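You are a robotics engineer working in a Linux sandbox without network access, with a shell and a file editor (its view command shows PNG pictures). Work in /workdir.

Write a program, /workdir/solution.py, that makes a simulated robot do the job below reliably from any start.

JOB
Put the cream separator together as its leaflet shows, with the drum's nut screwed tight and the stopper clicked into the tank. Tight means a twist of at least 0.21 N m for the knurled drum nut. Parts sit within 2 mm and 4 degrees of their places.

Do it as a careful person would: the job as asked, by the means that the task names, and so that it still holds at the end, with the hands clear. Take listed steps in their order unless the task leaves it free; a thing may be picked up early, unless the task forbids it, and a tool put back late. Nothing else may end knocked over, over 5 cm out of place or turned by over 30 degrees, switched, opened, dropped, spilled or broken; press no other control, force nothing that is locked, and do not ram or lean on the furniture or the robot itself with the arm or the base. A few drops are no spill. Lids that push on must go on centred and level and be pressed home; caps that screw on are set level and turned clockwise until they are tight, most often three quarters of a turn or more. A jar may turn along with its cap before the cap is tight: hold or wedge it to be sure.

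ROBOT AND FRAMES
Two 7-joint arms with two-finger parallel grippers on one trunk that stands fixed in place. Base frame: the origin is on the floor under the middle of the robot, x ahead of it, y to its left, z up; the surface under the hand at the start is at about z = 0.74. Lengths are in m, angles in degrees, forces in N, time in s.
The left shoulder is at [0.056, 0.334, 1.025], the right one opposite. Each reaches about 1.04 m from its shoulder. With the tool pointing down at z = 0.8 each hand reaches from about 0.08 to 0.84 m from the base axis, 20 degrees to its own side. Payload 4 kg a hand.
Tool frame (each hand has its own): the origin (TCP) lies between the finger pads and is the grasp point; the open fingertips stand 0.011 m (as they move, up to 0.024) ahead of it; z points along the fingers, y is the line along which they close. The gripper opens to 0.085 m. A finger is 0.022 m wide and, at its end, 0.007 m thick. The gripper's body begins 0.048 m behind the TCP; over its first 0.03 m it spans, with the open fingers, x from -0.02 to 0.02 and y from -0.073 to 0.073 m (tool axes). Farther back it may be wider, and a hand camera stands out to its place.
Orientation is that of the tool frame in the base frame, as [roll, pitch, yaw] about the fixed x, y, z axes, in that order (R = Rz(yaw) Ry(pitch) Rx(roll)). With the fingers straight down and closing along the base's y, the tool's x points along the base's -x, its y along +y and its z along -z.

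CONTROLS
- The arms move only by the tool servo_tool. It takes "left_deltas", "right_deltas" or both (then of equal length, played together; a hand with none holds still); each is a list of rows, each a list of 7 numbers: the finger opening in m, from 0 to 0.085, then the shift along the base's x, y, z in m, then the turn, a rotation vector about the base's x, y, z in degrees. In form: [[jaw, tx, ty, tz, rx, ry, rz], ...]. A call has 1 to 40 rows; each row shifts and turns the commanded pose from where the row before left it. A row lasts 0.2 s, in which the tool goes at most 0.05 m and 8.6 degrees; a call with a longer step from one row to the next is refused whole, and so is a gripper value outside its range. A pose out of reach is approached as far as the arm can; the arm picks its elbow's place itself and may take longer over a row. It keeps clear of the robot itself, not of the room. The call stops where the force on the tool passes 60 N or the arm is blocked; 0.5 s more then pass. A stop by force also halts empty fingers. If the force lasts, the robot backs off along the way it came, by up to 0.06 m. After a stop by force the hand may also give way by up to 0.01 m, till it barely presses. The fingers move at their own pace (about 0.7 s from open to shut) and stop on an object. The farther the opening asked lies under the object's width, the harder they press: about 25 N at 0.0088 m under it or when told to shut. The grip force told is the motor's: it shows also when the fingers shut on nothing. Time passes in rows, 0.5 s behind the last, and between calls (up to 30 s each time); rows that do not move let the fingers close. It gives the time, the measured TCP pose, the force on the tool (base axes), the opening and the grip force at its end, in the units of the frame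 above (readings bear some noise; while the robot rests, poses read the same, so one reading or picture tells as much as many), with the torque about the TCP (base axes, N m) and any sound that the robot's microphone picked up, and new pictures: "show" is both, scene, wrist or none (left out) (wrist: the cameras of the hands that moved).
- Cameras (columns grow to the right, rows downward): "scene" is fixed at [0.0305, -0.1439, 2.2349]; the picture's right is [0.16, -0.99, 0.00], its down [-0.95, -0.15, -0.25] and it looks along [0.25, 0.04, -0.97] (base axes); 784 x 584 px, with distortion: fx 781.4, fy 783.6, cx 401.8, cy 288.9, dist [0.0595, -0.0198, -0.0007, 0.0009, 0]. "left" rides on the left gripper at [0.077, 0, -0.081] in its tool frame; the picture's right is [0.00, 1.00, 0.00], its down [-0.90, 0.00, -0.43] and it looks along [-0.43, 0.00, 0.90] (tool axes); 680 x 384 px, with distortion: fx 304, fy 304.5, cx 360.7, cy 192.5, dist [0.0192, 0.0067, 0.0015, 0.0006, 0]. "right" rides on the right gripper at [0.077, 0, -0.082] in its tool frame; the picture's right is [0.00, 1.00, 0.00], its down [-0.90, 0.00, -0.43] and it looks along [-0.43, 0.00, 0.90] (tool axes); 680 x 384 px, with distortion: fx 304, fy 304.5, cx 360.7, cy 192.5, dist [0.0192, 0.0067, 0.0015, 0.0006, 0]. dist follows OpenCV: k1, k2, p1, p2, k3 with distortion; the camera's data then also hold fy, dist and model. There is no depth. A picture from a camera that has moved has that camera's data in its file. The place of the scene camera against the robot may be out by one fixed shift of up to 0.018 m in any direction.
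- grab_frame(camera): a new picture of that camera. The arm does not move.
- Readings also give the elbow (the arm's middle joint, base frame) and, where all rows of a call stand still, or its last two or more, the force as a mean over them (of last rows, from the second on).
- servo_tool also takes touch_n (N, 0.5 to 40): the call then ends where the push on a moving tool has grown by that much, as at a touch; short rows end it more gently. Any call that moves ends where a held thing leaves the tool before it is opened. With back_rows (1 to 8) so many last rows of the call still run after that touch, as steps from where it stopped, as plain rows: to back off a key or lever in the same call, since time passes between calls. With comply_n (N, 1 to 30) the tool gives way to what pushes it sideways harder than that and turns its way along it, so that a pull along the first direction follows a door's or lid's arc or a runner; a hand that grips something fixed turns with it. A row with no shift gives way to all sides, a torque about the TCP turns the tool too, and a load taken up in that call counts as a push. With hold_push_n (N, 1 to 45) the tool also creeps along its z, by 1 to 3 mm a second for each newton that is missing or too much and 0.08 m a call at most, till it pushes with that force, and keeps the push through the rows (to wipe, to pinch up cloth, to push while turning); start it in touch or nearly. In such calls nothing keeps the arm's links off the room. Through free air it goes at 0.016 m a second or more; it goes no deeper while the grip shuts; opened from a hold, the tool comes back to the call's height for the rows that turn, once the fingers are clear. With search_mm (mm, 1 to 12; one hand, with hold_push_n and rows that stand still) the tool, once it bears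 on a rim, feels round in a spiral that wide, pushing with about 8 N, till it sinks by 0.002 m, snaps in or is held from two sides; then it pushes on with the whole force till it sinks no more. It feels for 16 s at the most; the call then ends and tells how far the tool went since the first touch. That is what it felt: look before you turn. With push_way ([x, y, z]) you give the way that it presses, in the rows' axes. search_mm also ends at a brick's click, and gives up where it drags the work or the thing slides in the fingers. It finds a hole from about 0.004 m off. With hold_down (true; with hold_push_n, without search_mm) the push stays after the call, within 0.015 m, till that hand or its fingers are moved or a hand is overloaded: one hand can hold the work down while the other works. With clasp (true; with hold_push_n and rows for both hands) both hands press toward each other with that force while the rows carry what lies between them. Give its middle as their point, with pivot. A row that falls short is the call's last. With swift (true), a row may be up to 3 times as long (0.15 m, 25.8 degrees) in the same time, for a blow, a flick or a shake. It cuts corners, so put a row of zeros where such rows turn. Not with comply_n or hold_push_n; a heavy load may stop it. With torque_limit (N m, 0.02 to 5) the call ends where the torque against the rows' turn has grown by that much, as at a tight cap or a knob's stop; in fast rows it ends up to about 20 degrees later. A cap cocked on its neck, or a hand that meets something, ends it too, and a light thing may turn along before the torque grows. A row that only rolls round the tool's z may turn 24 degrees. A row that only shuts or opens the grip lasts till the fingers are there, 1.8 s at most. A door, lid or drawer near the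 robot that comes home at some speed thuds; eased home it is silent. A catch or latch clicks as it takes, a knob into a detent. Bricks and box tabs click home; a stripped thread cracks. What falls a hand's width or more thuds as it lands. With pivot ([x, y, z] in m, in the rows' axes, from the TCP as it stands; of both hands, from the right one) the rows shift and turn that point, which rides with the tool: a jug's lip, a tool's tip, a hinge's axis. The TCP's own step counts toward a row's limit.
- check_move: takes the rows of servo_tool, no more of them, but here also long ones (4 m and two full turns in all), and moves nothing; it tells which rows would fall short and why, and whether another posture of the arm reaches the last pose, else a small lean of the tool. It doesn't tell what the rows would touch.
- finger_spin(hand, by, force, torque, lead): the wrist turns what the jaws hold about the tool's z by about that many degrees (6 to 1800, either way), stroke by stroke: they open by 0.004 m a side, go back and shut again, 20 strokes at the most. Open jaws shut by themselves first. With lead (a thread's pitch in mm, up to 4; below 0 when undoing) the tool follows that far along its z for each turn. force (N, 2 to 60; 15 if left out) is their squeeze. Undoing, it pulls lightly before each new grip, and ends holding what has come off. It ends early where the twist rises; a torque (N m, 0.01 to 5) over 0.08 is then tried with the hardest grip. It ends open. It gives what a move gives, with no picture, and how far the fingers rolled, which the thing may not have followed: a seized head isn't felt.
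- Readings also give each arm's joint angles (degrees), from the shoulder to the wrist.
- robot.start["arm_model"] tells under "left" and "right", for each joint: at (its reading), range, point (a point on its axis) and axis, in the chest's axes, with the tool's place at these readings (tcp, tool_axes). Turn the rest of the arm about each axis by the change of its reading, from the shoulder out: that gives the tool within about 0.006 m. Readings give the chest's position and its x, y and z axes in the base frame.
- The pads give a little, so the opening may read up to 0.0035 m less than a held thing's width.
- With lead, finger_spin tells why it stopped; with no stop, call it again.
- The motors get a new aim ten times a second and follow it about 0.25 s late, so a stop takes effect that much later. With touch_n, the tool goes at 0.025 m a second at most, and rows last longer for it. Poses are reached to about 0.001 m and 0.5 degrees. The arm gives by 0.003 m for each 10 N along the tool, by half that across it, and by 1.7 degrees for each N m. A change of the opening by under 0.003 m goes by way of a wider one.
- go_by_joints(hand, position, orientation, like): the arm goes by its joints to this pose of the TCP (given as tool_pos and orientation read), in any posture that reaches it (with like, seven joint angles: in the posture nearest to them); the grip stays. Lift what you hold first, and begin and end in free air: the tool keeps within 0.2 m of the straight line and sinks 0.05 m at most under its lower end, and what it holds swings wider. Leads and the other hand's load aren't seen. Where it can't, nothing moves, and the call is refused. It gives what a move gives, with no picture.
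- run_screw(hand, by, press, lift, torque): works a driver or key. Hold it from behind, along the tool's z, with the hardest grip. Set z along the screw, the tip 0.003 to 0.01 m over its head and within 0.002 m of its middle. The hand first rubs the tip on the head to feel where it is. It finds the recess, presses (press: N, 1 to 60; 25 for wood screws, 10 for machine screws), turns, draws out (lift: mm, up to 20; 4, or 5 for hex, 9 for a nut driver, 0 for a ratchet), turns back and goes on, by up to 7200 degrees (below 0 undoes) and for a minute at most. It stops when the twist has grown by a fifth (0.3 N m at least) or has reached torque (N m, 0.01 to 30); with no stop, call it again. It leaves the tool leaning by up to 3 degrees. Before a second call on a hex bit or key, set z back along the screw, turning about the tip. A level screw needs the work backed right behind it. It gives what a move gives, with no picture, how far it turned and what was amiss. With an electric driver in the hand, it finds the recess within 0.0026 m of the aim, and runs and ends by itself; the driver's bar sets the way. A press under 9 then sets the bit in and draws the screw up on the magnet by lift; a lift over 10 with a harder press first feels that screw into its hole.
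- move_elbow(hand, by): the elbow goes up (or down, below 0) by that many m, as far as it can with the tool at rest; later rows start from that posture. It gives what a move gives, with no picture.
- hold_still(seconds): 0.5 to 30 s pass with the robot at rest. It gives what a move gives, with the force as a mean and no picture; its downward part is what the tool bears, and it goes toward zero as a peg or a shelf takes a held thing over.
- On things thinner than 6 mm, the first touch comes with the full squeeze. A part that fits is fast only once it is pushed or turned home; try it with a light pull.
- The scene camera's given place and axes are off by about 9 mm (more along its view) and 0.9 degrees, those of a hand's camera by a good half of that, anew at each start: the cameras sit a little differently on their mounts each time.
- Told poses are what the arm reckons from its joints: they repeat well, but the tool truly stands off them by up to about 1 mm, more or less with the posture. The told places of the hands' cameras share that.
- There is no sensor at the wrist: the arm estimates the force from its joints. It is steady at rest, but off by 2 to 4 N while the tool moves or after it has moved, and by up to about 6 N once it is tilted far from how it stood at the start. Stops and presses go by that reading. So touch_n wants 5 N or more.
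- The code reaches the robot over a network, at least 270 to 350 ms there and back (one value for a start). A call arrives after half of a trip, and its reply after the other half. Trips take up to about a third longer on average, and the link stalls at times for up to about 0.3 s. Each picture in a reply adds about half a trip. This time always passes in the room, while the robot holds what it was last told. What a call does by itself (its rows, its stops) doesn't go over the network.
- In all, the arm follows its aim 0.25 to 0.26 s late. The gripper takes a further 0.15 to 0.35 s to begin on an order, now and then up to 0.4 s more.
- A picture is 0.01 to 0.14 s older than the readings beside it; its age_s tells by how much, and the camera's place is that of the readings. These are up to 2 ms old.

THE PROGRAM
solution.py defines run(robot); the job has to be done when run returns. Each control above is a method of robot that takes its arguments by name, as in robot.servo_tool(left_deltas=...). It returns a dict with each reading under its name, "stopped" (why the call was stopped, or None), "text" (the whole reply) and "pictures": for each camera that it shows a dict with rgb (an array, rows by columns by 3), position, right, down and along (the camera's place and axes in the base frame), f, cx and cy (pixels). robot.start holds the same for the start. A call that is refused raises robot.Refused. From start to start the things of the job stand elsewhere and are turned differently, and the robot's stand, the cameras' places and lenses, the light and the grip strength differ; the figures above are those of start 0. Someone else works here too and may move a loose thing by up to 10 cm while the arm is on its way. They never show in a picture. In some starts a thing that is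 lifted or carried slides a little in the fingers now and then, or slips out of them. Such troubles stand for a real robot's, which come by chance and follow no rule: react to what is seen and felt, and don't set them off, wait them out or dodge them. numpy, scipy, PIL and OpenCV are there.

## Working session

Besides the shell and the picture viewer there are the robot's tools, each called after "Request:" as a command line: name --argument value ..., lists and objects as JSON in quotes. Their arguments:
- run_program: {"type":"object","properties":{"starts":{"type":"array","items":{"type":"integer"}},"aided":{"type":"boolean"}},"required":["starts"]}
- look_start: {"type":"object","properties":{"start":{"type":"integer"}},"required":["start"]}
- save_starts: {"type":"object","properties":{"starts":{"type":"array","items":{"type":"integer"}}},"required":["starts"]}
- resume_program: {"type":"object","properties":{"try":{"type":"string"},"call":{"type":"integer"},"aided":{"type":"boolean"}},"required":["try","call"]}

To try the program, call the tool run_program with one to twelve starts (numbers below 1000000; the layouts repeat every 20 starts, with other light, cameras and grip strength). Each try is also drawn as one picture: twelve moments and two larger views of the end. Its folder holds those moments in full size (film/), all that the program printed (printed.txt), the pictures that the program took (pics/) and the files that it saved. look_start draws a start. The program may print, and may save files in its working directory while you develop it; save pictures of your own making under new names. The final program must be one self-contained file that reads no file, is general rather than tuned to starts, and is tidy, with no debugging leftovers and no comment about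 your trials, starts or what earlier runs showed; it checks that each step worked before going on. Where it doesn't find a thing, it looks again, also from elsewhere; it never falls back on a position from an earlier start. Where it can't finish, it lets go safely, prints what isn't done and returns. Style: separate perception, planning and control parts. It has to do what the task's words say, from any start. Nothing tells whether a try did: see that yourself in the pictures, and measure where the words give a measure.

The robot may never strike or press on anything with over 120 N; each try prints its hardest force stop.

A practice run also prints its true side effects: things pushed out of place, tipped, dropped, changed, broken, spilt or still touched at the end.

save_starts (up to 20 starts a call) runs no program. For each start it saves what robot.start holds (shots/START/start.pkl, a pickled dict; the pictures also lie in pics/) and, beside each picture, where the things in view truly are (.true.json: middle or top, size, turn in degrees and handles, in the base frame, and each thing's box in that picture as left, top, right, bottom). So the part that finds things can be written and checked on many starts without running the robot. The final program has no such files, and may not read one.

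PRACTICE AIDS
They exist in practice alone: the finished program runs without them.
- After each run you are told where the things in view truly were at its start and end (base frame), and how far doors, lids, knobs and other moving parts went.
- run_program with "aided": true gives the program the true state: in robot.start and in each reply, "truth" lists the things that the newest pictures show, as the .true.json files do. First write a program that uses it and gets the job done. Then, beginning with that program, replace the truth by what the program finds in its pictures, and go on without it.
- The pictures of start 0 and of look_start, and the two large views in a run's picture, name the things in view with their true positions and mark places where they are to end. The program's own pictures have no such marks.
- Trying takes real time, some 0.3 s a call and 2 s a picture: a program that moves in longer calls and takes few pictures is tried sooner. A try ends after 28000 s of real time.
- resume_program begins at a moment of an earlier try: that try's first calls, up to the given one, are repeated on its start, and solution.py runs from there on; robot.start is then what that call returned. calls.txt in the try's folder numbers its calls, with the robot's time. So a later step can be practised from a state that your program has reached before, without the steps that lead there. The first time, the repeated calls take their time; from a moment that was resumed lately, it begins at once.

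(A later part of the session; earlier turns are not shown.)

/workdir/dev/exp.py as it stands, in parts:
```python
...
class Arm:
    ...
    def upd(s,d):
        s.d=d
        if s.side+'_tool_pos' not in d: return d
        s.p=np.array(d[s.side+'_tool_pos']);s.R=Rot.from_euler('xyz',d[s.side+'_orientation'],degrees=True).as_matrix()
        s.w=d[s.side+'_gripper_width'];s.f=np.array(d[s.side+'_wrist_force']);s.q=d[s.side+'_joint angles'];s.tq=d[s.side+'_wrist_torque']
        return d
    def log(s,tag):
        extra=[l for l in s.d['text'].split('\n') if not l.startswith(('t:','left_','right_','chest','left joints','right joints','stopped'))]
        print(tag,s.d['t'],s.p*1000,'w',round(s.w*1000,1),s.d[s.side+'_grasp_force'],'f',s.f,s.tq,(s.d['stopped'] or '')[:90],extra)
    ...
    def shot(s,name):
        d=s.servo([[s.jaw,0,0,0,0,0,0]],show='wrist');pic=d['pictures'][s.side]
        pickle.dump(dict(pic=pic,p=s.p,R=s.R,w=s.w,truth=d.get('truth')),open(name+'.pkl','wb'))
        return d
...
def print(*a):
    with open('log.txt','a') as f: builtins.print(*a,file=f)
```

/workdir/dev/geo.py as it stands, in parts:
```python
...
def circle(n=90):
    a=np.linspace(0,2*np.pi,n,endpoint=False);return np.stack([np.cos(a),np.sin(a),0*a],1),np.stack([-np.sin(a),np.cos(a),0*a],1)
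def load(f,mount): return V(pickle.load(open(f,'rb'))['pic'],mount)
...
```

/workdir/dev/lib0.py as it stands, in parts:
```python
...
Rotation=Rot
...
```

View /workdir/v/m.png

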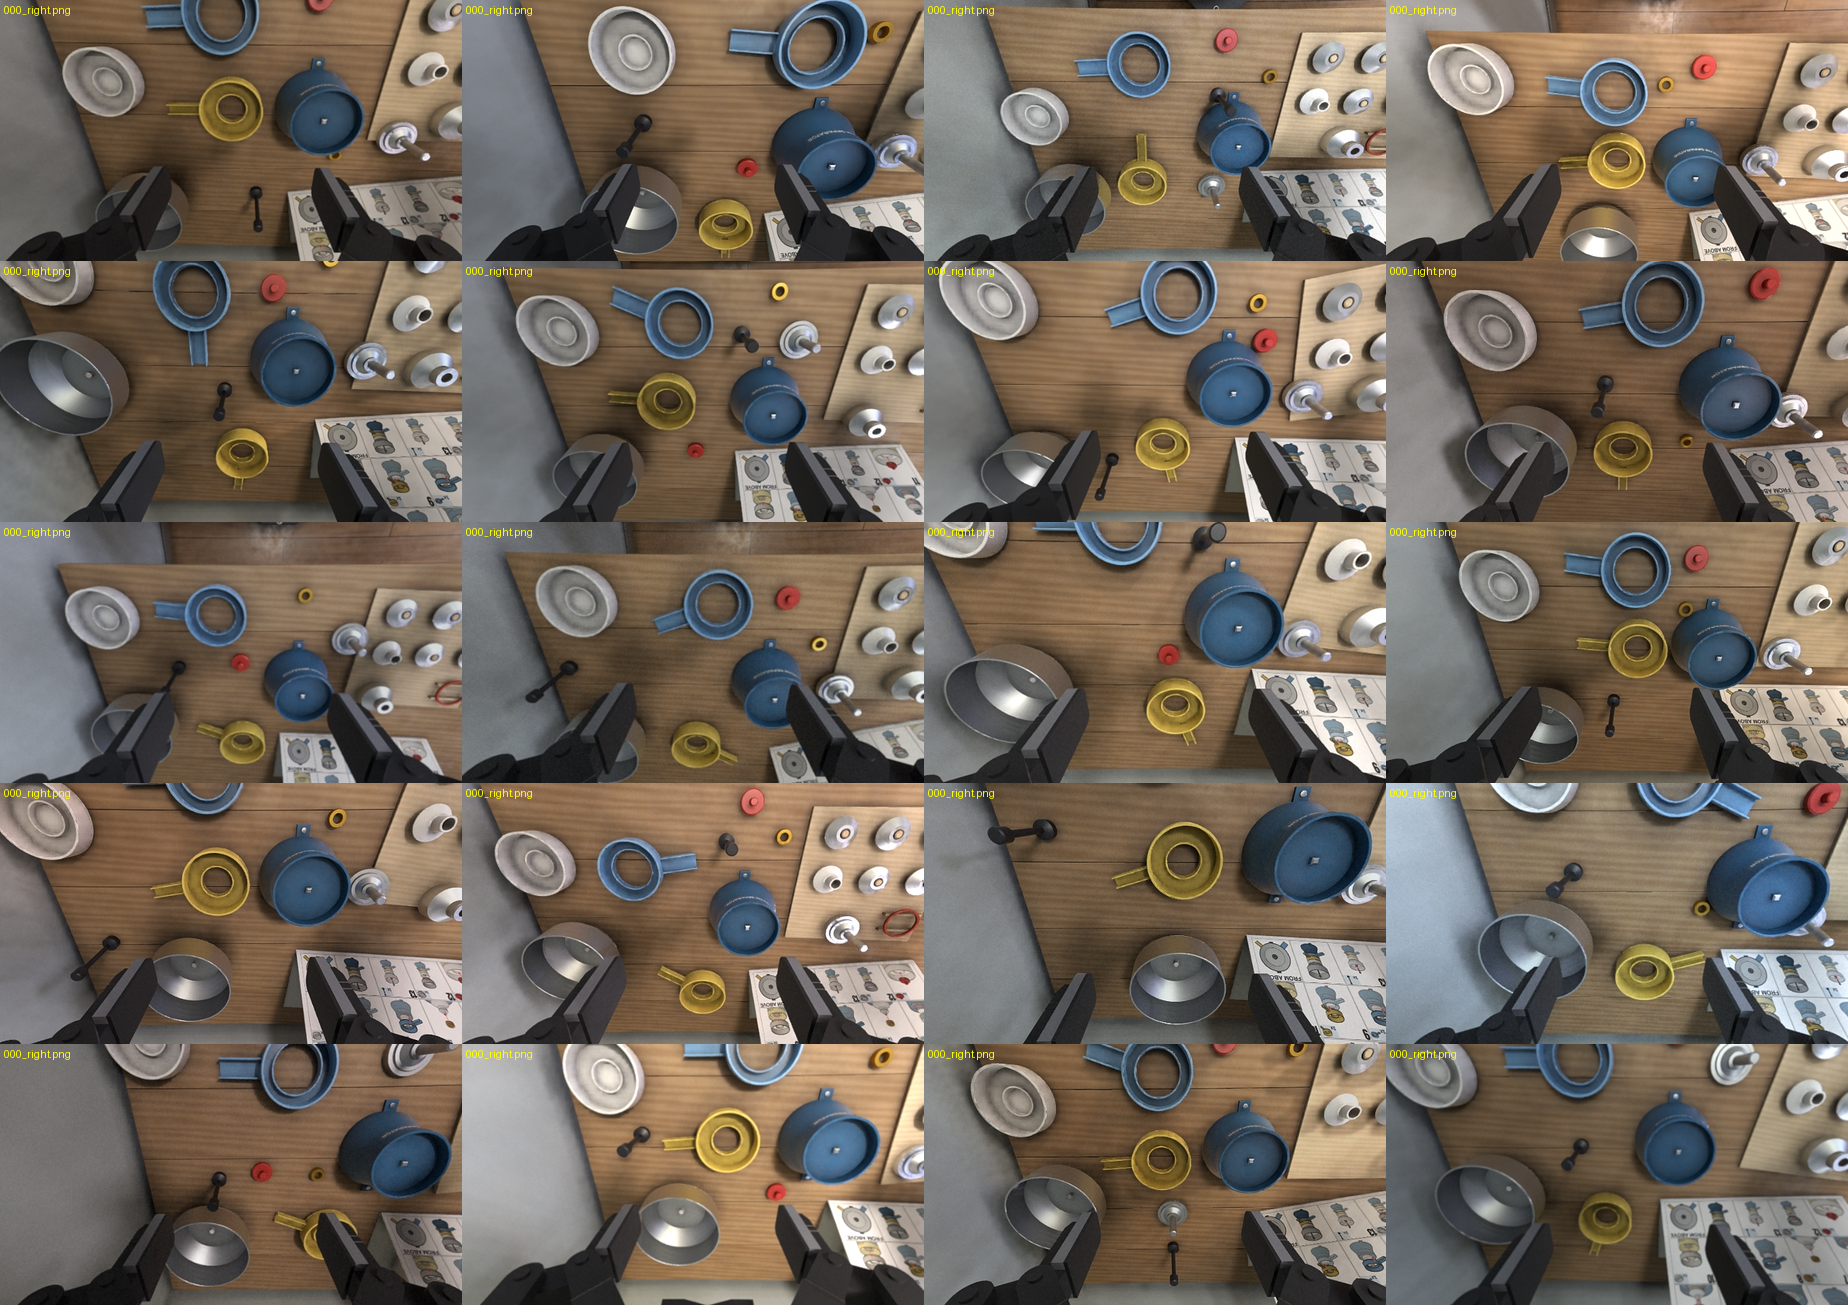

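```bash
mkdir -p /workdir/src && cd /workdir && cat > src/00_head.py <<'EOF'
"""Puts the cream separator together in the order of its leaflet.

Perception matches turned-part models to the edges and colours in the hand cameras' pictures,
planning picks arm, grasp and path from the arm model and the things found, and control
carries the steps out and checks each of them.
"""
from dataclasses import dataclass, field, replace
from itertools import product

import cv2
import numpy as np
from scipy.spatial.transform import Rotation

MM = 0.001
TABLE = 0.74
UP = np.array([0.0, 0.0, 1.0])
DOWN = np.diag([-1.0, 1.0, -1.0])
SIDES = ("left", "right")


def turn(axis, degrees):
    return Rotation.from_euler(axis, degrees, degrees=True).as_matrix()


def rotvec_matrix(v):
    """Rotation matrices (..., 3, 3) of rotation vectors (..., 3) in radians."""
    v = np.asarray(v, float)
    return Rotation.from_rotvec(v.reshape(-1, 3)).as_matrix().reshape(v.shape[:-1] + (3, 3))


def heading(degrees):
    a = np.radians(degrees)
    return np.stack([np.cos(a), np.sin(a), np.zeros_like(a)], -1)


def azimuth(v):
    return np.degrees(np.arctan2(v[..., 1], v[..., 0]))


def wrap(degrees):
    return (degrees + 180) % 360 - 180


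def unit(v):
    return v / (np.linalg.norm(v, axis=-1, keepdims=True) + 1e-12)


def level_distance(a, b):
    return np.linalg.norm((a - b)[..., :2], axis=-1)


def at_height(p, z):
    return np.array([p[0], p[1], z])


def box_corners(low, high):
    return np.array(list(product(*zip(low, high))), float)

EOF
cat > src/10_parts.py <<'EOF'

# ----------------------------------------------------------------------------------------------
# The parts
# ----------------------------------------------------------------------------------------------

class Shape:
    """A turned part, given by its section in mm: (radius, height) corners, clockwise from the top.

    `shown` corners lead the list and make visible edges; the `hidden` ones close the section.
    `lines` are straight edges, and `blocks` boxes, of what stands out from the turned body.
    """

    def __init__(self, name, paint, shown, hidden=(), lines=(), blocks=()):
        self.name, self.paint = name, paint
        self.section = np.array([*shown, *hidden], float) * MM
        self.circles = self.section[:len(shown)]
        self.lines = np.reshape(lines, (-1, 2, 3)) * MM
        self.blocks = np.reshape(blocks, (-1, 2, 3)) * MM
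        self.radius, self.height = self.section.max(0)
        self.sides = np.roll(self.section, -1, 0) - self.section
        self.normals = unit(self.sides[:, ::-1] * [-1, 1])


def channel(half_width, top):
    """Edges and box of a spout's open channel, which points along the part's x."""
    lines = [[(64, s * y, top[0]), (132, s * y, top[1])] for s in (-1, 1) for y in (half_width, half_width - 3)]
    return dict(lines=lines, blocks=[[(60, -half_width, 4), (133, half_width, top[0])]])


HOUSING = Shape("housing", "blue", [(58, 75), (58, 95), (62, 95)], [(62, 70), (78, 6), (78, 0), (0, 0), (0, 75)],
                lines=[[(s * a[0], a[1], 5), (s * b[0], b[1], 5)] for s in (-1, 1)
                       for a, b in [((80, -10.5), (100, -10.5)), ((80, 10.5), (100, 10.5)), ((100, -10), (100, 10))]],
                blocks=[[(76, -10.5, 0), (100, 10.5, 8)], [(-100, -10.5, 0), (-76, 10.5, 8)]])
BASE = Shape("drum base", "grey", [(6.25, 88), (8, 85.5), (8, 31.5), (13.5, 27), (23, 18.5), (28.75, 18.5),
                                   (30.5, 13.5), (37, 13.5), (37, 0)], [(0, 0), (0, 88)])
RING = Shape("sealing ring", "red", [(31, 0), (31, 4.7), (36, 4.7), (36, 0)])
DISC = Shape("cone disc", "grey", [(8.75, 14), (15, 14), (29, 1.5), (29, 0)], [(27, 0), (14, 12), (8.75, 12)])
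PARTING = Shape("parting disc", "grey", [(8.6, 32.5), (11.5, 32.5), (11.5, 14.5), (15, 14.5), (29, 1.5), (29, 0)],
                [(27, 0), (14, 12), (8.6, 12)])
HOOD = Shape("drum hood", "grey", [(8.6, 56.5), (17, 56.5), (17.75, 41), (36.5, 24.5), (36.5, 0)],
             [(34, 0), (34, 23), (15, 40), (15, 53), (8.6, 53)])
NUT = Shape("drum nut", "brass", [(8.4, 0), (8.4, 13), (15, 13), (15, 0)])
BLUE = Shape("blue spout", "blue", [(39.6, 8), (39.6, 24), (42.5, 24), (42.5, 12), (58, 12), (58, 42), (62, 42),
                                    (62, 8)], [(57, 8), (57, 0), (54, 0), (54, 8)], **channel(15, (24, 18)))
YELLOW = Shape("yellow spout", "yellow", [(28.6, 8), (28.6, 24), (31.6, 24), (31.6, 12), (58, 12), (58, 45), (62, 45),
                                          (62, 8)], [(57, 8), (57, 0), (54, 0), (54, 8)], **channel(10, (24, 18)))
CHAMBER = Shape("float chamber", "grey", [(24, 11), (24, 21.6), (27.2, 21.6), (27.2, 11), (58, 11), (58, 43), (62, 43),
                                          (62, 8)], [(57, 8), (57, 0), (0, 0), (0, 11)])
FLOAT = Shape("float", "red", [(7, 27.5), (7, 12.4), (22, 12.4), (22, 0)], [(0, 0), (0, 27.5)])
TANK = Shape("milk tank", "grey", [(5.6, 22), (5.6, 11), (57.6, 11), (87, 42), (87, 100), (90, 100), (90, 41)],
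             [(60, 8), (57, 8), (57, 0), (0, 0), (0, 22)])
STOPPER = Shape("stopper", "black", [(10, 116), (10, 99), (5, 96), (5, 22), (16, 14), (16, 0)], [(0, 0), (0, 116)])


@dataclass(eq=False)
class Body:
    """A shape at a pose: `p` is the middle of its foot and `R` its axes."""
    shape: Shape
    p: np.ndarray
    R: np.ndarray = field(default_factory=lambda: np.eye(3))
    match: float = 0.0

    @property
    def tilt(self):
        return np.degrees(np.arccos(min(1.0, self.R[2, 2])))

    @property
    def yaw(self):
        return azimuth(self.R[:, 0])

    def world(self, points):
        return points @ self.R.T + self.p

    def local(self, points):
        return (points - self.p) @ self.R

    def moved(self, step):
        """The body shifted by step[:3] and turned about its foot by the rotation vector step[3:]."""
        return replace(self, p=self.p + step[:3], R=rotvec_matrix(step[3:]) @ self.R)


def finger_tip(jaw):
    """How far the fingertips stand ahead of the TCP at this opening."""
    return np.sqrt(0.0571 ** 2 - (jaw / 2 - 0.005) ** 2) - 0.0325

EOF
cat > src/20_view.py <<'EOF'

# ----------------------------------------------------------------------------------------------
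# Perception: pictures
# ----------------------------------------------------------------------------------------------

CAMERA_PLACE = np.array([0.077, 0.0, -0.0812])
EDGE_WAYS = 8


@dataclass
class Camera:
    """What is learnt about a hand camera: its mount's error (shift, turn) and the hue it gives the table."""
    mount: np.ndarray = field(default_factory=lambda: np.zeros(6))
    table_hue: np.ndarray = field(default_factory=lambda: np.array([0.33, -0.36]))


def finger_hulls(jaw):
    """Convex pieces, in the tool frame, that cover the fingers at this opening."""
    half, tip = jaw / 2, finger_tip(jaw)
    pad = box_corners((-0.011, half, tip - 0.038), (0.011, half + 0.008, tip))
    heel = box_corners((-0.014, half + 0.002, tip - 0.052), (0.014, half + 0.017, tip - 0.036))
    knuckle = box_corners((-0.014, half + 0.012, tip - 0.062), (0.014, half + 0.032, tip - 0.046))
    root = box_corners((-0.02, 0.004, -0.082), (0.02, 0.062, -0.07))
    link = box_corners((-0.02, half + 0.001, tip - 0.052), (0.02, half + 0.014, tip - 0.04))
    pieces = [np.vstack([pad, heel]), np.vstack([heel, knuckle]), np.vstack([link, knuckle, root])]
    return [piece * [1, side, 1] for piece in pieces for side in (-1, 1)]


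class View:
    """An undistorted hand camera picture with its pose, edges and colours."""

    def __init__(self, picture, camera, tool_p, tool_R, jaw):
        self.camera, self.tool_p, self.tool_R, self.jaw = camera, tool_p, tool_R, jaw
        self.axes = Rotation.from_matrix(np.array([picture[k] for k in ("right", "down", "along")]).T).as_matrix()
        self.focal = np.array([picture["f"], picture.get("fy", picture["f"])])
        self.centre = np.array([picture["cx"], picture["cy"]])
        K = np.array([[self.focal[0], 0, self.centre[0]], [0, self.focal[1], self.centre[1]], [0, 0, 1]])
        self.size = np.array(picture["rgb"].shape[1::-1])
        maps = cv2.initUndistortRectifyMap(K, np.array(picture.get("dist", np.zeros(5))), None, K,
                                           tuple(self.size), cv2.CV_32FC1)
        self.rgb = cv2.remap(picture["rgb"], *maps, cv2.INTER_CUBIC, borderMode=cv2.BORDER_REPLICATE)
        self.framed = cv2.remap(np.ones(self.size[::-1], np.uint8), *maps, cv2.INTER_NEAREST)
        self.smooth = cv2.GaussianBlur(np.log(self.rgb + np.float32(25)), (0, 0), 0.7)
        self.edges = self.edge_maps()
        self.update()

    def update(self):
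        """Takes over the camera's latest mount."""
        self.R, self.eye = self.pose(self.camera.mount)
        free = self.framed.copy()
        for hull in finger_hulls(self.jaw):
            pixels = self.project(hull @ self.tool_R.T + self.tool_p)
            cv2.fillConvexPoly(free, cv2.convexHull(pixels.astype(np.int32)), 0)
        self.free = cv2.erode(free, np.ones((9, 9)), borderValue=0).astype(bool)

    def pose(self, mount):
        return self.axes @ rotvec_matrix(mount[3:]), self.tool_p + self.tool_R @ (CAMERA_PLACE + mount[:3])

    def project(self, points, mount=None):
        R, eye = (self.R, self.eye) if mount is None else self.pose(mount)
        seen = (points - eye) @ R
        return seen[..., :2] / np.maximum(seen[..., 2:], 0.005) * self.focal + self.centre

    def index(self, pixels):
        """Rows and columns of the nearest pixels; what is out of the picture lands on its border."""
        nearest = np.clip(pixels + 0.5, 0, self.size - 1).astype(int)
        return nearest[..., 1], nearest[..., 0]

    def sees(self, points):
        return self.free[self.index(self.project(points))]

    def across(self, points, tangents):
        """Pixels of edge points, and the edges' normals in the picture."""
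        pixels = self.project(points)
        along = unit(self.project(points + 1e-4 * tangents) - pixels)
        return pixels, along[:, ::-1] * [1, -1]

    def edge_maps(self):
        """For each direction, how clearly (0 to 255) an edge with that normal passes each pixel."""
        gx, gy = (cv2.Sobel(self.smooth, -1, *d, scale=1 / 8) for d in ((1, 0), (0, 1)))
        xx, xy, yy = (cv2.transform(a * b, np.ones((1, 3))) for a, b in ((gx, gx), (gx, gy), (gy, gy)))
        maps = []
        for a in np.arange(EDGE_WAYS) * np.pi / EDGE_WAYS:
            aligned = ((xx - yy) * float(np.cos(2 * a)) + 2 * xy * float(np.sin(2 * a))) / (xx + yy + 1e-9)
            strength = np.sqrt(xx + yy) * np.maximum(aligned, 0) ** 2
            maps.append((255 * strength / (strength + 0.04)).astype(np.uint8))
        return np.array(maps)

    def find_edges(self, pixels, normals, reach):
        """The offset along each normal to the likeliest edge within reach, and that edge's weight."""
        steps = np.arange(-reach - 1.5, reach + 1.51, 0.5)
        line = (pixels[:, None] + steps[:, None] * normals[:, None]).astype(np.float32)
        tangent = (normals[:, None, ::-1] * [1, -1]).astype(np.float32)
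        profile = sum(cv2.remap(self.smooth, line + s * tangent, None, cv2.INTER_LINEAR) for s in (-1, 0, 1)) / 3
        slope = np.linalg.norm(profile[:, 2:] - profile[:, :-2], axis=2)
        before, here, after = slope[:, :-2], slope[:, 1:-1], slope[:, 2:]
        offsets = steps[2:-2] + 0.25 * (before - after) / np.minimum(before - 2 * here + after, -1e-6)
        clear = np.where((here >= before) & (here > after), here ** 2 / (here ** 2 + 0.03 ** 2), 0)
        best = np.argmax(clear * here ** 0.3 * np.exp(-(steps[2:-2] / reach) ** 2), 1)
        rows = np.arange(len(pixels))
        return np.clip(offsets[rows, best], -reach - 1, reach + 1), clear[rows, best]

    def hues(self, points):
        """Log colour ratios (red and blue against green) and log brightness where the points are seen."""
        colour = self.smooth[self.index(self.project(points))]
        return colour[..., ::2] - colour[..., 1:2], colour.mean(-1)

EOF
cat > src/30_fit.py <<'EOF'

# ----------------------------------------------------------------------------------------------
# Perception: matching models to pictures
# ----------------------------------------------------------------------------------------------

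def hides(body, points, eye):
    """Which of the points the body's turned surface hides from the eye."""
    shape = body.shape
    start = body.local(points)
    ray = unit(body.local(eye) - start)
    (nr, nz), level = shape.normals.T, (shape.normals * shape.section).sum(1)
    rest, climb = level - nz * start[:, 2:], nz * ray[:, 2:]
    a = nr ** 2 * (ray[:, :2] ** 2).sum(1)[:, None] - climb ** 2
    b = nr ** 2 * (ray[:, :2] * start[:, :2]).sum(1)[:, None] + rest * climb
    c = nr ** 2 * (start[:, :2] ** 2).sum(1)[:, None] - rest ** 2
    root = np.sqrt(np.maximum(b * b - a * c, 0))
    t = (-b + np.array([root, -root])) / np.where(np.abs(a) < 1e-12, 1e-12, a)
    hit = start[:, None] + t[..., None] * ray[:, None]
    offset = np.stack([np.hypot(hit[..., 0], hit[..., 1]), hit[..., 2]], -1) - shape.section
    share = (offset * shape.sides).sum(-1) / (shape.sides ** 2).sum(-1)
    on_side = (np.abs((offset * shape.normals).sum(-1)) < 1e-6) & (share >= 0) & (share <= 1)
    return (on_side & (t > 0.5 * MM) & (t < np.linalg.norm(points - eye, axis=1)[:, None])).any((0, 2))


def visible(points, view, bodies):
    seen = view.sees(points)
    for body in bodies:
        middle, rays = body.world(UP * body.shape.height / 2) - view.eye, unit(points - view.eye)
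        near = seen & (np.linalg.norm(np.cross(rays, middle), axis=1) < np.hypot(body.shape.radius, body.shape.height / 2))
        if near.any():
            seen[near] = ~hides(body, points[near], view.eye)
    return seen


def along(start, end, spacing):
    count = int(np.linalg.norm(end - start) / spacing) + 1
    return start + (np.arange(count)[:, None] + 0.5) / count * (end - start), np.tile(unit(end - start), (count, 1))


def outline(body, view, others=(), lines=True):
    """Points and tangents, in the body's frame, of its edges and silhouette that the view shows."""
    shape, eye = body.shape, body.local(view.eye)
    spacing = max(2 * MM, shape.radius / 9)
    runs = [along(*line, spacing / 2) for line in shape.lines] if lines else []
    for radius, z in shape.circles:
        angles = np.linspace(0, 360, max(12, int(2 * np.pi * radius / spacing)), endpoint=False)
        runs.append((radius * heading(angles) + z * UP, heading(angles + 90)))
    for a, b, (nr, nz) in zip(shape.circles, shape.circles[1:], shape.normals):
        facing = (nr * a[0] + nz * (a[1] - eye[2])) / (max(nr, 1e-6) * np.hypot(*eye[:2]) + 1e-12)
        if abs(facing) < 1 and abs(a[1] - b[1]) > 3 * MM:
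            for way in heading(azimuth(eye) + np.degrees(np.arccos(facing)) * np.array([-1, 1])):
                runs.append(along(a[0] * way + a[1] * UP, b[0] * way + b[1] * UP, spacing))
    points, tangents = (np.vstack(column) for column in zip(*runs))
    seen = visible(body.world(points), view, [body, *others])
    return points[seen], tangents[seen]


def edge_scores(body, views, shifts, others=()):
    """For each shift of the body, how well (0 to 1) its outline lies on edges in the views."""
    total, count = np.zeros(len(shifts)), np.full(len(shifts), 10.0)
    for view in views:
        points, tangents = outline(body, view, others, lines=False)
        points = body.world(points)
        normals = view.across(points, tangents @ body.R.T)[1]
        ways = np.round(azimuth(normals) / 180 * EDGE_WAYS).astype(int) % EDGE_WAYS
        rows, columns = view.index(view.project(points + shifts[:, None]))
        free = view.free[rows, columns]
        total += (view.edges[ways, rows, columns] * free).sum(1) / 255
        count += free.sum(1)
    return total / count


def grid(half_width, step, heights=(0.0,)):
    ticks = np.arange(-round(half_width / step), round(half_width / step) + 1) * step
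    return np.array(list(product(ticks, ticks, heights)))


def best_shift(body, views, shifts, others=()):
    scores = edge_scores(body, views, shifts, others)
    return replace(body, p=body.p + shifts[scores.argmax()], match=scores.max())


@dataclass
class Sighting:
    """Outline points of a body (in its frame) paired with the edges that a view shows next to them."""
    view: View
    points: np.ndarray
    pixels: np.ndarray
    normals: np.ndarray
    weights: np.ndarray

    def errors(self, body, mount=None):
        return ((self.view.project(body.world(self.points), mount) - self.pixels) * self.normals).sum(1)


def sight(body, views, reach, others=(), lines=True):
    found = []
    for view in views:
        points, tangents = outline(body, view, others, lines)
        if len(points) >= 8:
            pixels, normals = view.across(body.world(points), tangents @ body.R.T)
            offsets, weights = view.find_edges(pixels, normals, reach)
            found.append(Sighting(view, points, pixels + offsets[:, None] * normals, normals, weights))
    return found


def robust_step(errors, weights, pull, spread, scale):
    """The parameter step that best zeroes errors(step), outliers aside, held to `pull` by `spread`."""
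    start = errors(np.zeros(len(spread)))
    J = np.array([(errors(step) - start) / 1e-6 for step in 1e-6 * np.eye(len(spread))]).T
    prior, step = 4.0 / spread ** 2, np.zeros(len(spread))
    for _ in range(5):
        w = weights / (1 + ((start + J @ step) / scale) ** 2) ** 2
        step = np.linalg.solve((J.T * w) @ J + np.diag(prior), prior * pull - (J.T * w) @ start)
    return step


def fit(body, views, spread, others=(), reaches=(4, 3, 2, 2), lines=True):
    """Moves the body onto the views' edges; `spread` tells how far (m, m, m, degrees...) it may be off."""
    spread = np.maximum(np.r_[spread[:3], np.radians(spread[3:])], 1e-6)
    gone = np.zeros(6)
    for reach in reaches:
        sightings = sight(body, views, reach, others, lines)
        if not sightings:
            return replace(body, match=0.0)
        weights = np.concatenate([s.weights for s in sightings])

        def errors(step):
            moved = body.moved(step)
            return np.concatenate([s.errors(moved) for s in sightings])

        step = robust_step(errors, weights, -gone, spread, reach / 2)
        match = (weights * np.exp(-0.5 * errors(step) ** 2)).sum() / (len(weights) + 10)
        body, gone = replace(body.moved(step), match=match), gone + step
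    return body

EOF
cat > dev/lib.py <<'EOF'
import glob,pickle,json,sys,time
for _f in sorted(glob.glob('/workdir/src/*.py')): exec(compile(open(_f).read(),_f,'exec'))
np.set_printoptions(precision=1,suppress=True,linewidth=170)
def start(i): return pickle.load(open(f'/workdir/shots/{i}/start.pkl','rb'))
def view_of(d,side,cam=None):
    return View(d['pictures'][side],cam or Camera(),np.array(d[side+'_tool_pos']),Rotation.from_euler('xyz',d[side+'_orientation'],degrees=True).as_matrix(),d[side+'_gripper_width'])
def pkl_view(f,cam,w=0.085):
    d=pickle.load(open(f,'rb'));v=View(d['pic'],cam,d['p'],d['R'],d.get('w',w));v.truth=d.get('truth');return v
def draw(v,bodies=(),scale=2,others=(),mask=True,gamma=.8,crop=None):
    im=cv2.resize((255*(v.rgb/255.)**gamma).astype('uint8'),None,fx=scale,fy=scale,interpolation=cv2.INTER_CUBIC)
    if mask:
        m=cv2.resize(v.free.astype('uint8'),None,fx=scale,fy=scale,interpolation=cv2.INTER_NEAREST)
        cv2.drawContours(im,cv2.findContours(m,cv2.RETR_LIST,cv2.CHAIN_APPROX_NONE)[0],-1,(255,0,255),1)
    for b in bodies:
        P,T=outline(b,v,[o for o in list(others)+list(bodies) if o is not b])
        for p in v.project(b.world(P)): cv2.circle(im,tuple(int(x) for x in ((p+.5)*scale-.5)*16),14,(0,255,0),-1,cv2.LINE_AA,4)
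    if crop is not None:
        c=(v.project(crop[0])*scale).astype(int);r=crop[1];im=cv2.copyMakeBorder(im,r,r,r,r,0);c=np.clip(c,0,v.size*scale);im=im[c[1]:c[1]+2*r,c[0]:c[0]+2*r]
    return np.ascontiguousarray(im[::-1,::-1])
def sheet(ims,cols,out='/workdir/v/m.png',labels=None):
    ims=list(ims)
    if labels:
        for im,l in zip(ims,labels): cv2.putText(im,str(l),(4,16),0,.5,(255,255,0),1)
    ims+=[ims[0]*0]*(-len(ims)%cols)
    cv2.imwrite(out,np.vstack([np.hstack(ims[i:i+cols]) for i in range(0,len(ims),cols)])[:,:,::-1])
EOF
cat > dev/t2.py <<'EOF'
exec(open('/workdir/dev/lib.py').read())
g=pickle.load(open('v/g4.pkl','rb'));print(type(g), g if not isinstance(g,dict) else g.keys())
EOF
python3 dev/t2.py | head -30 | cut -c1-600; ls runs/005_start0 runs/008_start0 | tr '\n' ' '
```

```text
<class 'tuple'> (array([ 0., -0.,  0.,  0., -0., -0.]), array([ 0.,  0., -0.,  0., -0., -0.]), [{'n': 'red sealing ring', 'c': array([0.5, 0.3, 0.8]), 'circ': array([[0., 0.],
       [0., 0.]])}, {'n': 'cone disc', 'c': array([0.3, 0.3, 0.8]), 'circ': array([[0., 0.],
       [0., 0.],
       [0., 0.]])}, {'n': 'cone disc', 'c': array([0.3, 0.2, 0.8]), 'circ': array([[0., 0.],
       [0., 0.],
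       [0., 0.]])}, {'n': 'cone disc', 'c': array([0.3, 0.1, 0.8]), 'circ': array([[0., 0.],
       [0., 0.],
       [0., 0.]])}, {'n': 'cone disc', 'c': array([0.4, 0.3, 0.8]), 'circ': array([[0., 0.],
       [0., 0.],
       [0., 0.]])}, {'n': 'cone disc', 'c': array([0.4, 0.2, 0.8]), 'circ': array([[0., 0.],
       [0., 0.],
       [0., 0.]])}, {'n': 'white parting disc', 'c': array([0.4, 0.1, 0.8]), 'circ': array([[0., 0.],
       [0., 0.],
       [0., 0.]])}, {'n': 'drum hood', 'c': array([0.5, 0.2, 0.7]), 'circ': array([[0. , 0.1],
       [0. , 0.1],
       [0. , 0. ]])}, {'n': 'knurled drum nut', 'c': array([0.6, 0. , 0.7]), 'circ': array([[0., 0.],
       [0., 0.]])}, {'n': 'housing', 'c': array([ 0.5, -0. ,  0.7]), 'circ': array([[0.1, 0.1],
       [0.1, 0.1]])}, {'n': 'base', 'c': array([0.5, 0.1, 0.7]), 'circ': array([[0. , 0. ],
       [0. , 0. ],
       [0. , 0. ],
       [0. , 0.1]])}], [{'n': 'knurled drum nut', 'c': array([0.6, 0. , 0.7]), 'circ': array([[0., 0.],
       [0., 0.]])}, {'n': 'housing', 'c': array([ 0.5, -0. ,  0.7]), 'circ': array([[0.1, 0.1],
       [0.1, 0.1]])}, {'n': 'float', 'c': array([ 0.3, -0.1,  0.7]), 'circ': array([[0., 0.],
       [0., 0.]])}, {'n': 'blue', 'c': array([ 0.3, -0.2,  0.7]), 'circ': array([[0.1, 0. ],
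       [0.1, 0. ],
       [0. , 0. ],
       [0. , 0. ]])}, {'n': 'yel', 'c': array([ 0.5, -0.2,  0.7]), 'circ': array([[0.1, 0. ],
       [0.1, 0. ],
       [0. , 0. ],
       [0. , 0. ]])}, {'n': 'cham', 'c': array([ 0.4, -0.4,  0.7]), 'circ': array([[0.1, 0. ],
runs/005_start0: calls.txt cham_a.pkl cham_b.pkl film film.png jaw00.pkl jaw20.pkl jaw40.pkl jaw60.pkl pics printed.txt solution.py  runs/008_start0: calls.txt disc_held0.pkl disc_held1.pkl disc_held2.pkl disc_held3.pkl disc_held4.pkl disc_placed0.pkl disc_placed1.pkl disc_placed2.pkl disc_placed3.pkl disc_placed4.pkl disc_touch0.pkl disc_touch1.pkl disc_touch2.pkl disc_touch3.pkl disc_touch4.pkl film film.png hood_held.pkl hood_placed.pkl hood_touch.pkl log.txt nut_above.pkl over.pkl part_held.pkl part_placed.pkl part_touch.pkl pics placed.pkl printed.txt ring_grip.pkl ring_held.pkl ring_placed.pkl ring_touch.pkl solution.py touch.pkl turn0.pkl turn1.pkl turn2.pkl turn3.pkl 
```

```bash
cd /workdir && cat > src/40_find.py <<'EOF'

# ----------------------------------------------------------------------------------------------
# Perception: finding things
# ----------------------------------------------------------------------------------------------

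TILE = 0.06


def painted(paint, view, points):
    """Whether the view shows that paint at the points; hues count from the table's."""
    hue, light = view.hues(points)
    red, blue = np.moveaxis(hue - view.camera.table_hue, -1, 0)
    return {"blue": lambda: (red < -0.4) & (blue > 0.35),
            "red": lambda: (red > 0.2) & (blue > 0.1),
            "yellow": lambda: (blue < -0.15) & (red < 0.02),
            "brass": lambda: blue < -0.12,
            "grey": lambda: (red > -0.45) & (red < -0.08) & (blue > 0.13),
            "black": lambda: (red > -0.45) & (red < -0.05) & (blue > 0.1) & (light < 4.5),
            "wood": lambda: (np.abs(red) < 0.1) & (np.abs(blue) < 0.1)}[paint]()


def skin(body, view, others=()):
    """World points spread over the body's surface that the view shows."""
    shape = body.shape
    middles = (shape.section + shape.sides / 2)[np.linalg.norm(shape.sides, axis=1) > 3 * MM]
    ways = heading(np.arange(0, 360, 45.0))
    points = body.world(np.vstack([r * ways + z * UP for r, z in middles if r > 0]))
    return points[visible(points, view, [body, *others])]


def paint_scores(body, views, shifts, others=()):
    """For each shift of the body, the share of its surface that shows its paint."""
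    total, count = np.zeros(len(shifts)), np.full(len(shifts), 2.0)
    for view in views:
        points = skin(body, view, others) + shifts[:, None]
        free = view.sees(points)
        total += (painted(body.shape.paint, view, points) & free).sum(1)
        count += free.sum(1)
    return total / count


def calibrate(views, housing):
    """Sets the mount of the views' camera so that they agree on the housing, which is returned."""
    camera = views[0].camera
    spread = np.r_[0.02, 0.02, np.full(3, 6 * MM), np.radians(np.full(3, 0.6))]
    for half_width in (0.024, 0.006, 0.002):
        sightings = []
        for view in views:
            alone = best_shift(housing, [view], grid(half_width, half_width / 12, half_width / 2 * np.linspace(-1, 1, 7)))
            alone = fit(alone, [view], (0.005, 0.005, 0.005, 0, 0, 0), reaches=(2, 2), lines=False)
            if alone.match > 0.25:
                sightings += sight(alone, [view], 1.5, lines=False)
        if len(sightings) < 3:
            return None
        weights = np.concatenate([s.weights for s in sightings])
        for scale in (30, 8, 2, 0.7):
            def errors(step):
                moved = replace(housing, p=housing.p + np.r_[step[:2], 0])
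                return np.concatenate([s.errors(moved, camera.mount + step[2:]) for s in sightings])

            step = robust_step(errors, weights, -np.r_[0, 0, camera.mount], spread, scale)
            housing, camera.mount = replace(housing, p=housing.p + np.r_[step[:2], 0]), camera.mount + step[2:]
        for view in views:
            view.update()
    return fit(housing, views, (0.002, 0.002, 0, 0, 0, 0), reaches=(2,), lines=False)


def spot_housing(views):
    """A first, rough place of the housing from any one of the views, or None."""
    best = None
    for view, centre in product(views, grid(0.36, 3 * TILE) + [0.55, 0, TABLE]):
        body, shifts = Body(HOUSING, centre), grid(1.5 * TILE, 0.01)
        blue = shifts[paint_scores(body, [view], shifts) > 0.75]
        if len(blue):
            shifts = np.unique(np.round((blue[:, None] + grid(0.0025, 0.0025, (-0.008, 0, 0.008))) / 0.0025).reshape(-1, 3), axis=0)
            found = best_shift(body, [view], shifts * 0.0025)
            best = found if best is None or found.match > best.match else best
    return best and Body(HOUSING, at_height(best.p, TABLE), match=best.match)

EOF
cat > dev/t2.py <<'EOF'
exec(open('/workdir/dev/lib.py').read())
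ims=[];out={}
for i in range(20):
    s=start(i);t0=time.time()
    vs=[view_of(s,k) for k in SIDES];t1=time.time()
    hs=[spot_housing([v]) for v in vs]
    print(i,[(h.p*1000,round(h.match,2)) if h else None for h in hs],round(t1-t0,2),round(time.time()-t1,2))
    ims.append(draw(vs[1],[hs[1]] if hs[1] else [],1))
    out[i]=hs[1].p
pickle.dump(out,open('v/h0.pkl','wb'))
sheet(ims[:6],2)
EOF
python3 dev/t2.py
```

```text
0 [(array([487.5, -42.5, 740. ]), np.float64(0.57)), None] 0.06 0.09Traceback (most recent call last):
  File "/workdir/dev/t2.py", line 9, in <module>
    out[i]=hs[1].p
           ^^^^^^^
AttributeError: 'NoneType' object has no attribute 'p'
```

View /workdir/v/m.png

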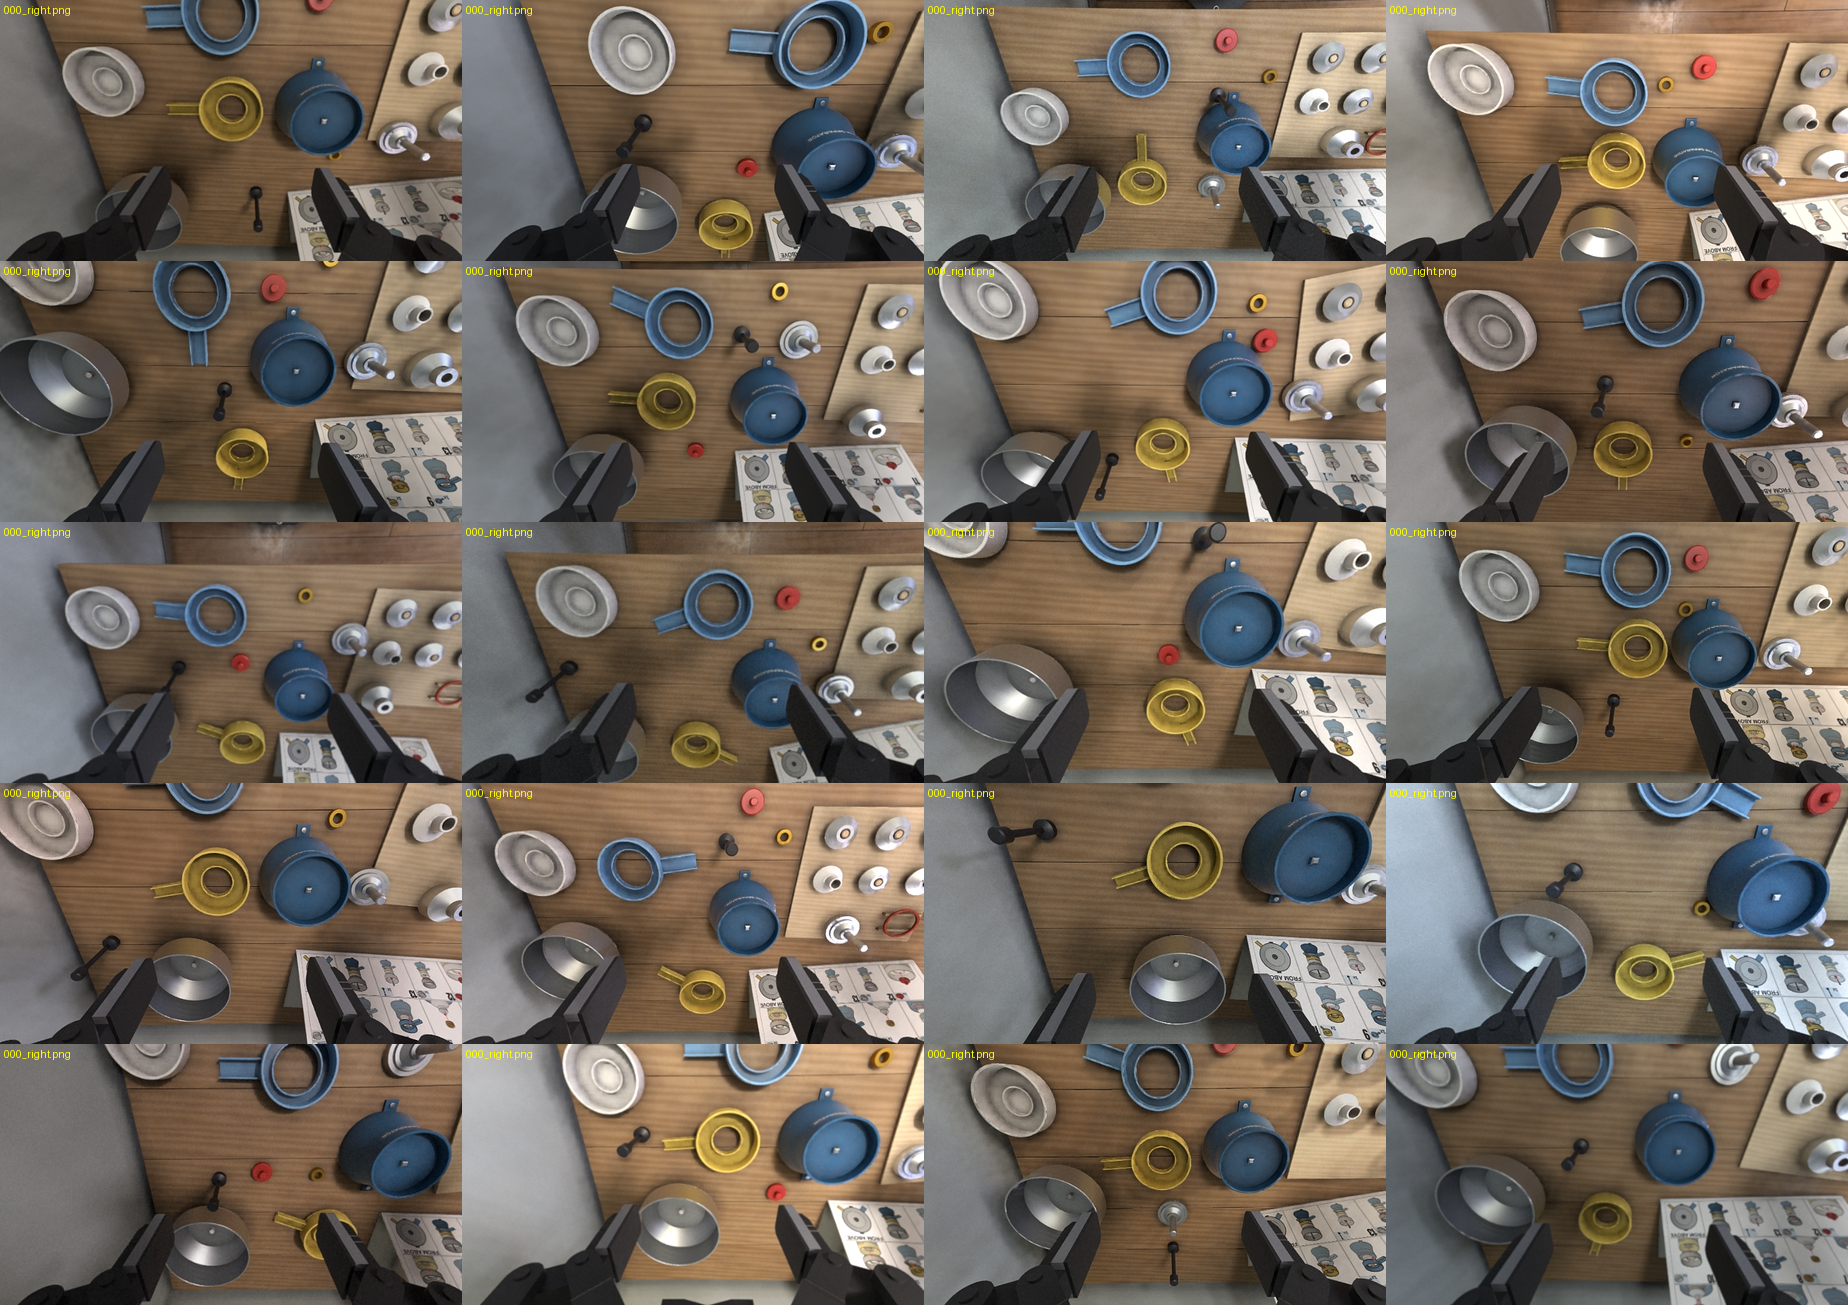

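```bash
cd /workdir && cat >> dev/lib.py <<'EOF'
TN={'drum base':BASE,'red sealing ring':RING,'cone disc':DISC,'white parting disc':PARTING,'drum hood':HOOD,'blue skim milk spout':BLUE,'yellow cream spout':YELLOW,'white float chamber':CHAMBER,'red float':FLOAT,'milk tank':TANK,'knurled drum nut':NUT,'tank stopper':STOPPER}
def tbody(t):
    sh=TN[t['name']];c=np.array(t['centre'],float);c[2]=t['foot_top_z'][0]
    if sh in(BLUE,YELLOW): c-=0.0355*heading(float(t['yaw']))
    b=Body(sh,c,turn('z',t['yaw']));b.ttilt=t['tilt'];return b
def truth(i):
    seen={}
    for f in glob.glob(f'/workdir/shots/{i}/**/*.true.json',recursive=True):
        for t in json.load(open(f))['things']: seen[(t['name'],tuple(t['centre']))]=t
    return [tbody(t) for t in seen.values() if t['name'] in TN]
EOF
cat > dev/t3.py <<'EOF'
exec(open('/workdir/dev/lib.py').read())
import collections
D=collections.defaultdict(list)
for i in range(20):
    s=start(i);T=truth(i)
    for k in SIDES:
        v=view_of(s,k)
        P=grid(0.2,0.01)+[0.5,-0.1,TABLE];P=P[v.sees(P)];h,l=v.hues(P);w=(h[:,0]-h[:,1]>0.3)&(h[:,0]>0.05);th=np.median(h[w],0);tl=np.median(l[w])
        if i<20: print(i,k,(th*100).round(),round(tl,2),end=' | ' if k=='left' else '\n')
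        D['table'].append(np.c_[h[w]-th,l[w]-tl][::5])
        for b in T:
            P=skin(b,v)
            if len(P):
                h,l=v.hues(P);D[b.shape.name].append(np.c_[h-th,l-tl])
ims=[]
for n,d in D.items():
    d=np.vstack(d);im=np.zeros((300,300,3),'uint8')+30
    for x in np.arange(-1,1.01,.2):
        c=int(150+x*150);cv2.line(im,(c,0),(c,300),(70,70,70));cv2.line(im,(0,c),(300,c),(70,70,70))
    cv2.line(im,(150,0),(150,300),(170,170,170));cv2.line(im,(0,150),(300,150),(170,170,170))
    for a,b,l in d: cv2.circle(im,(int(150+a*150),int(150-b*150)),1,(int(np.clip(150+l*150,0,255)),200,int(np.clip(150-l*150,0,255))),-1)
    ims.append(im);print(n,np.percentile(d[:,2],[10,50,90]).round(2)*100)
sheet(ims,5,labels=list(D))
EOF
python3 dev/t3.py
```

```text
0 left [ 20. -25.] 4.55 | 0 right [ 20. -25.] 4.68
1 left [ 23. -25.] 4.65 | 1 right [ 19. -23.] 4.86
2 left [ 17. -20.] 4.85 | 2 right [ 16. -20.] 4.99
3 left [ 22. -27.] 4.7 | 3 right [ 21. -26.] 4.96
4 left [ 22. -25.] 4.45 | 4 right [ 19. -23.] 4.64
5 left [ 20. -24.] 4.7 | 5 right [ 17. -22.] 4.75
6 left [ 19. -22.] 4.75 | 6 right [ 19. -24.] 4.92
7 left [ 20. -23.] 4.6 | 7 right [ 21. -23.] 4.67
8 left [ 20. -20.] 4.81 | 8 right [ 17. -18.] 4.78
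9 left [ 18. -23.] 4.59 | 9 right [ 17. -22.] 4.73
10 left [ 16. -24.] 4.51 | 10 right [ 19. -24.] 4.86
11 left [ 20. -26.] 4.54 | 11 right [ 17. -24.] 4.71
12 left [ 20. -22.] 4.8 | 12 right [ 21. -23.] 4.75
13 left [ 18. -23.] 4.65 | 13 right [ 21. -23.] 4.88
14 left [ 20. -26.] 4.76 | 14 right [ 17. -22.] 4.72
15 left [ 13. -21.] 4.73 | 15 right [ 12. -20.] 4.92
16 left [ 21. -21.] 4.71 | 16 right [ 22. -22.] 4.79
17 left [ 23. -25.] 4.87 | 17 right [ 21. -26.] 5.09
18 left [ 22. -28.] 4.67 | 18 right [ 21. -27.] 4.72
19 left [ 20. -24.] 4.51 | 19 right [ 15. -21.] 4.69
table [-29.  -0.  19.]
drum base [-13.  19.  61.]
sealing ring [-24.   1.  29.]
cone disc [15. 44. 76.]
parting disc [ 3. 54. 77.]
drum hood [-15.  30.  75.]
blue spout [-42.  -4.  30.]
yellow spout [-40.  -7.  22.]
float [-37. -15.   8.]
milk tank [-39. -10.  22.]
drum nut [-57. -17.  12.]
stopper [-85. -55.  -8.]
float chamber [-2. 32. 49.]
```

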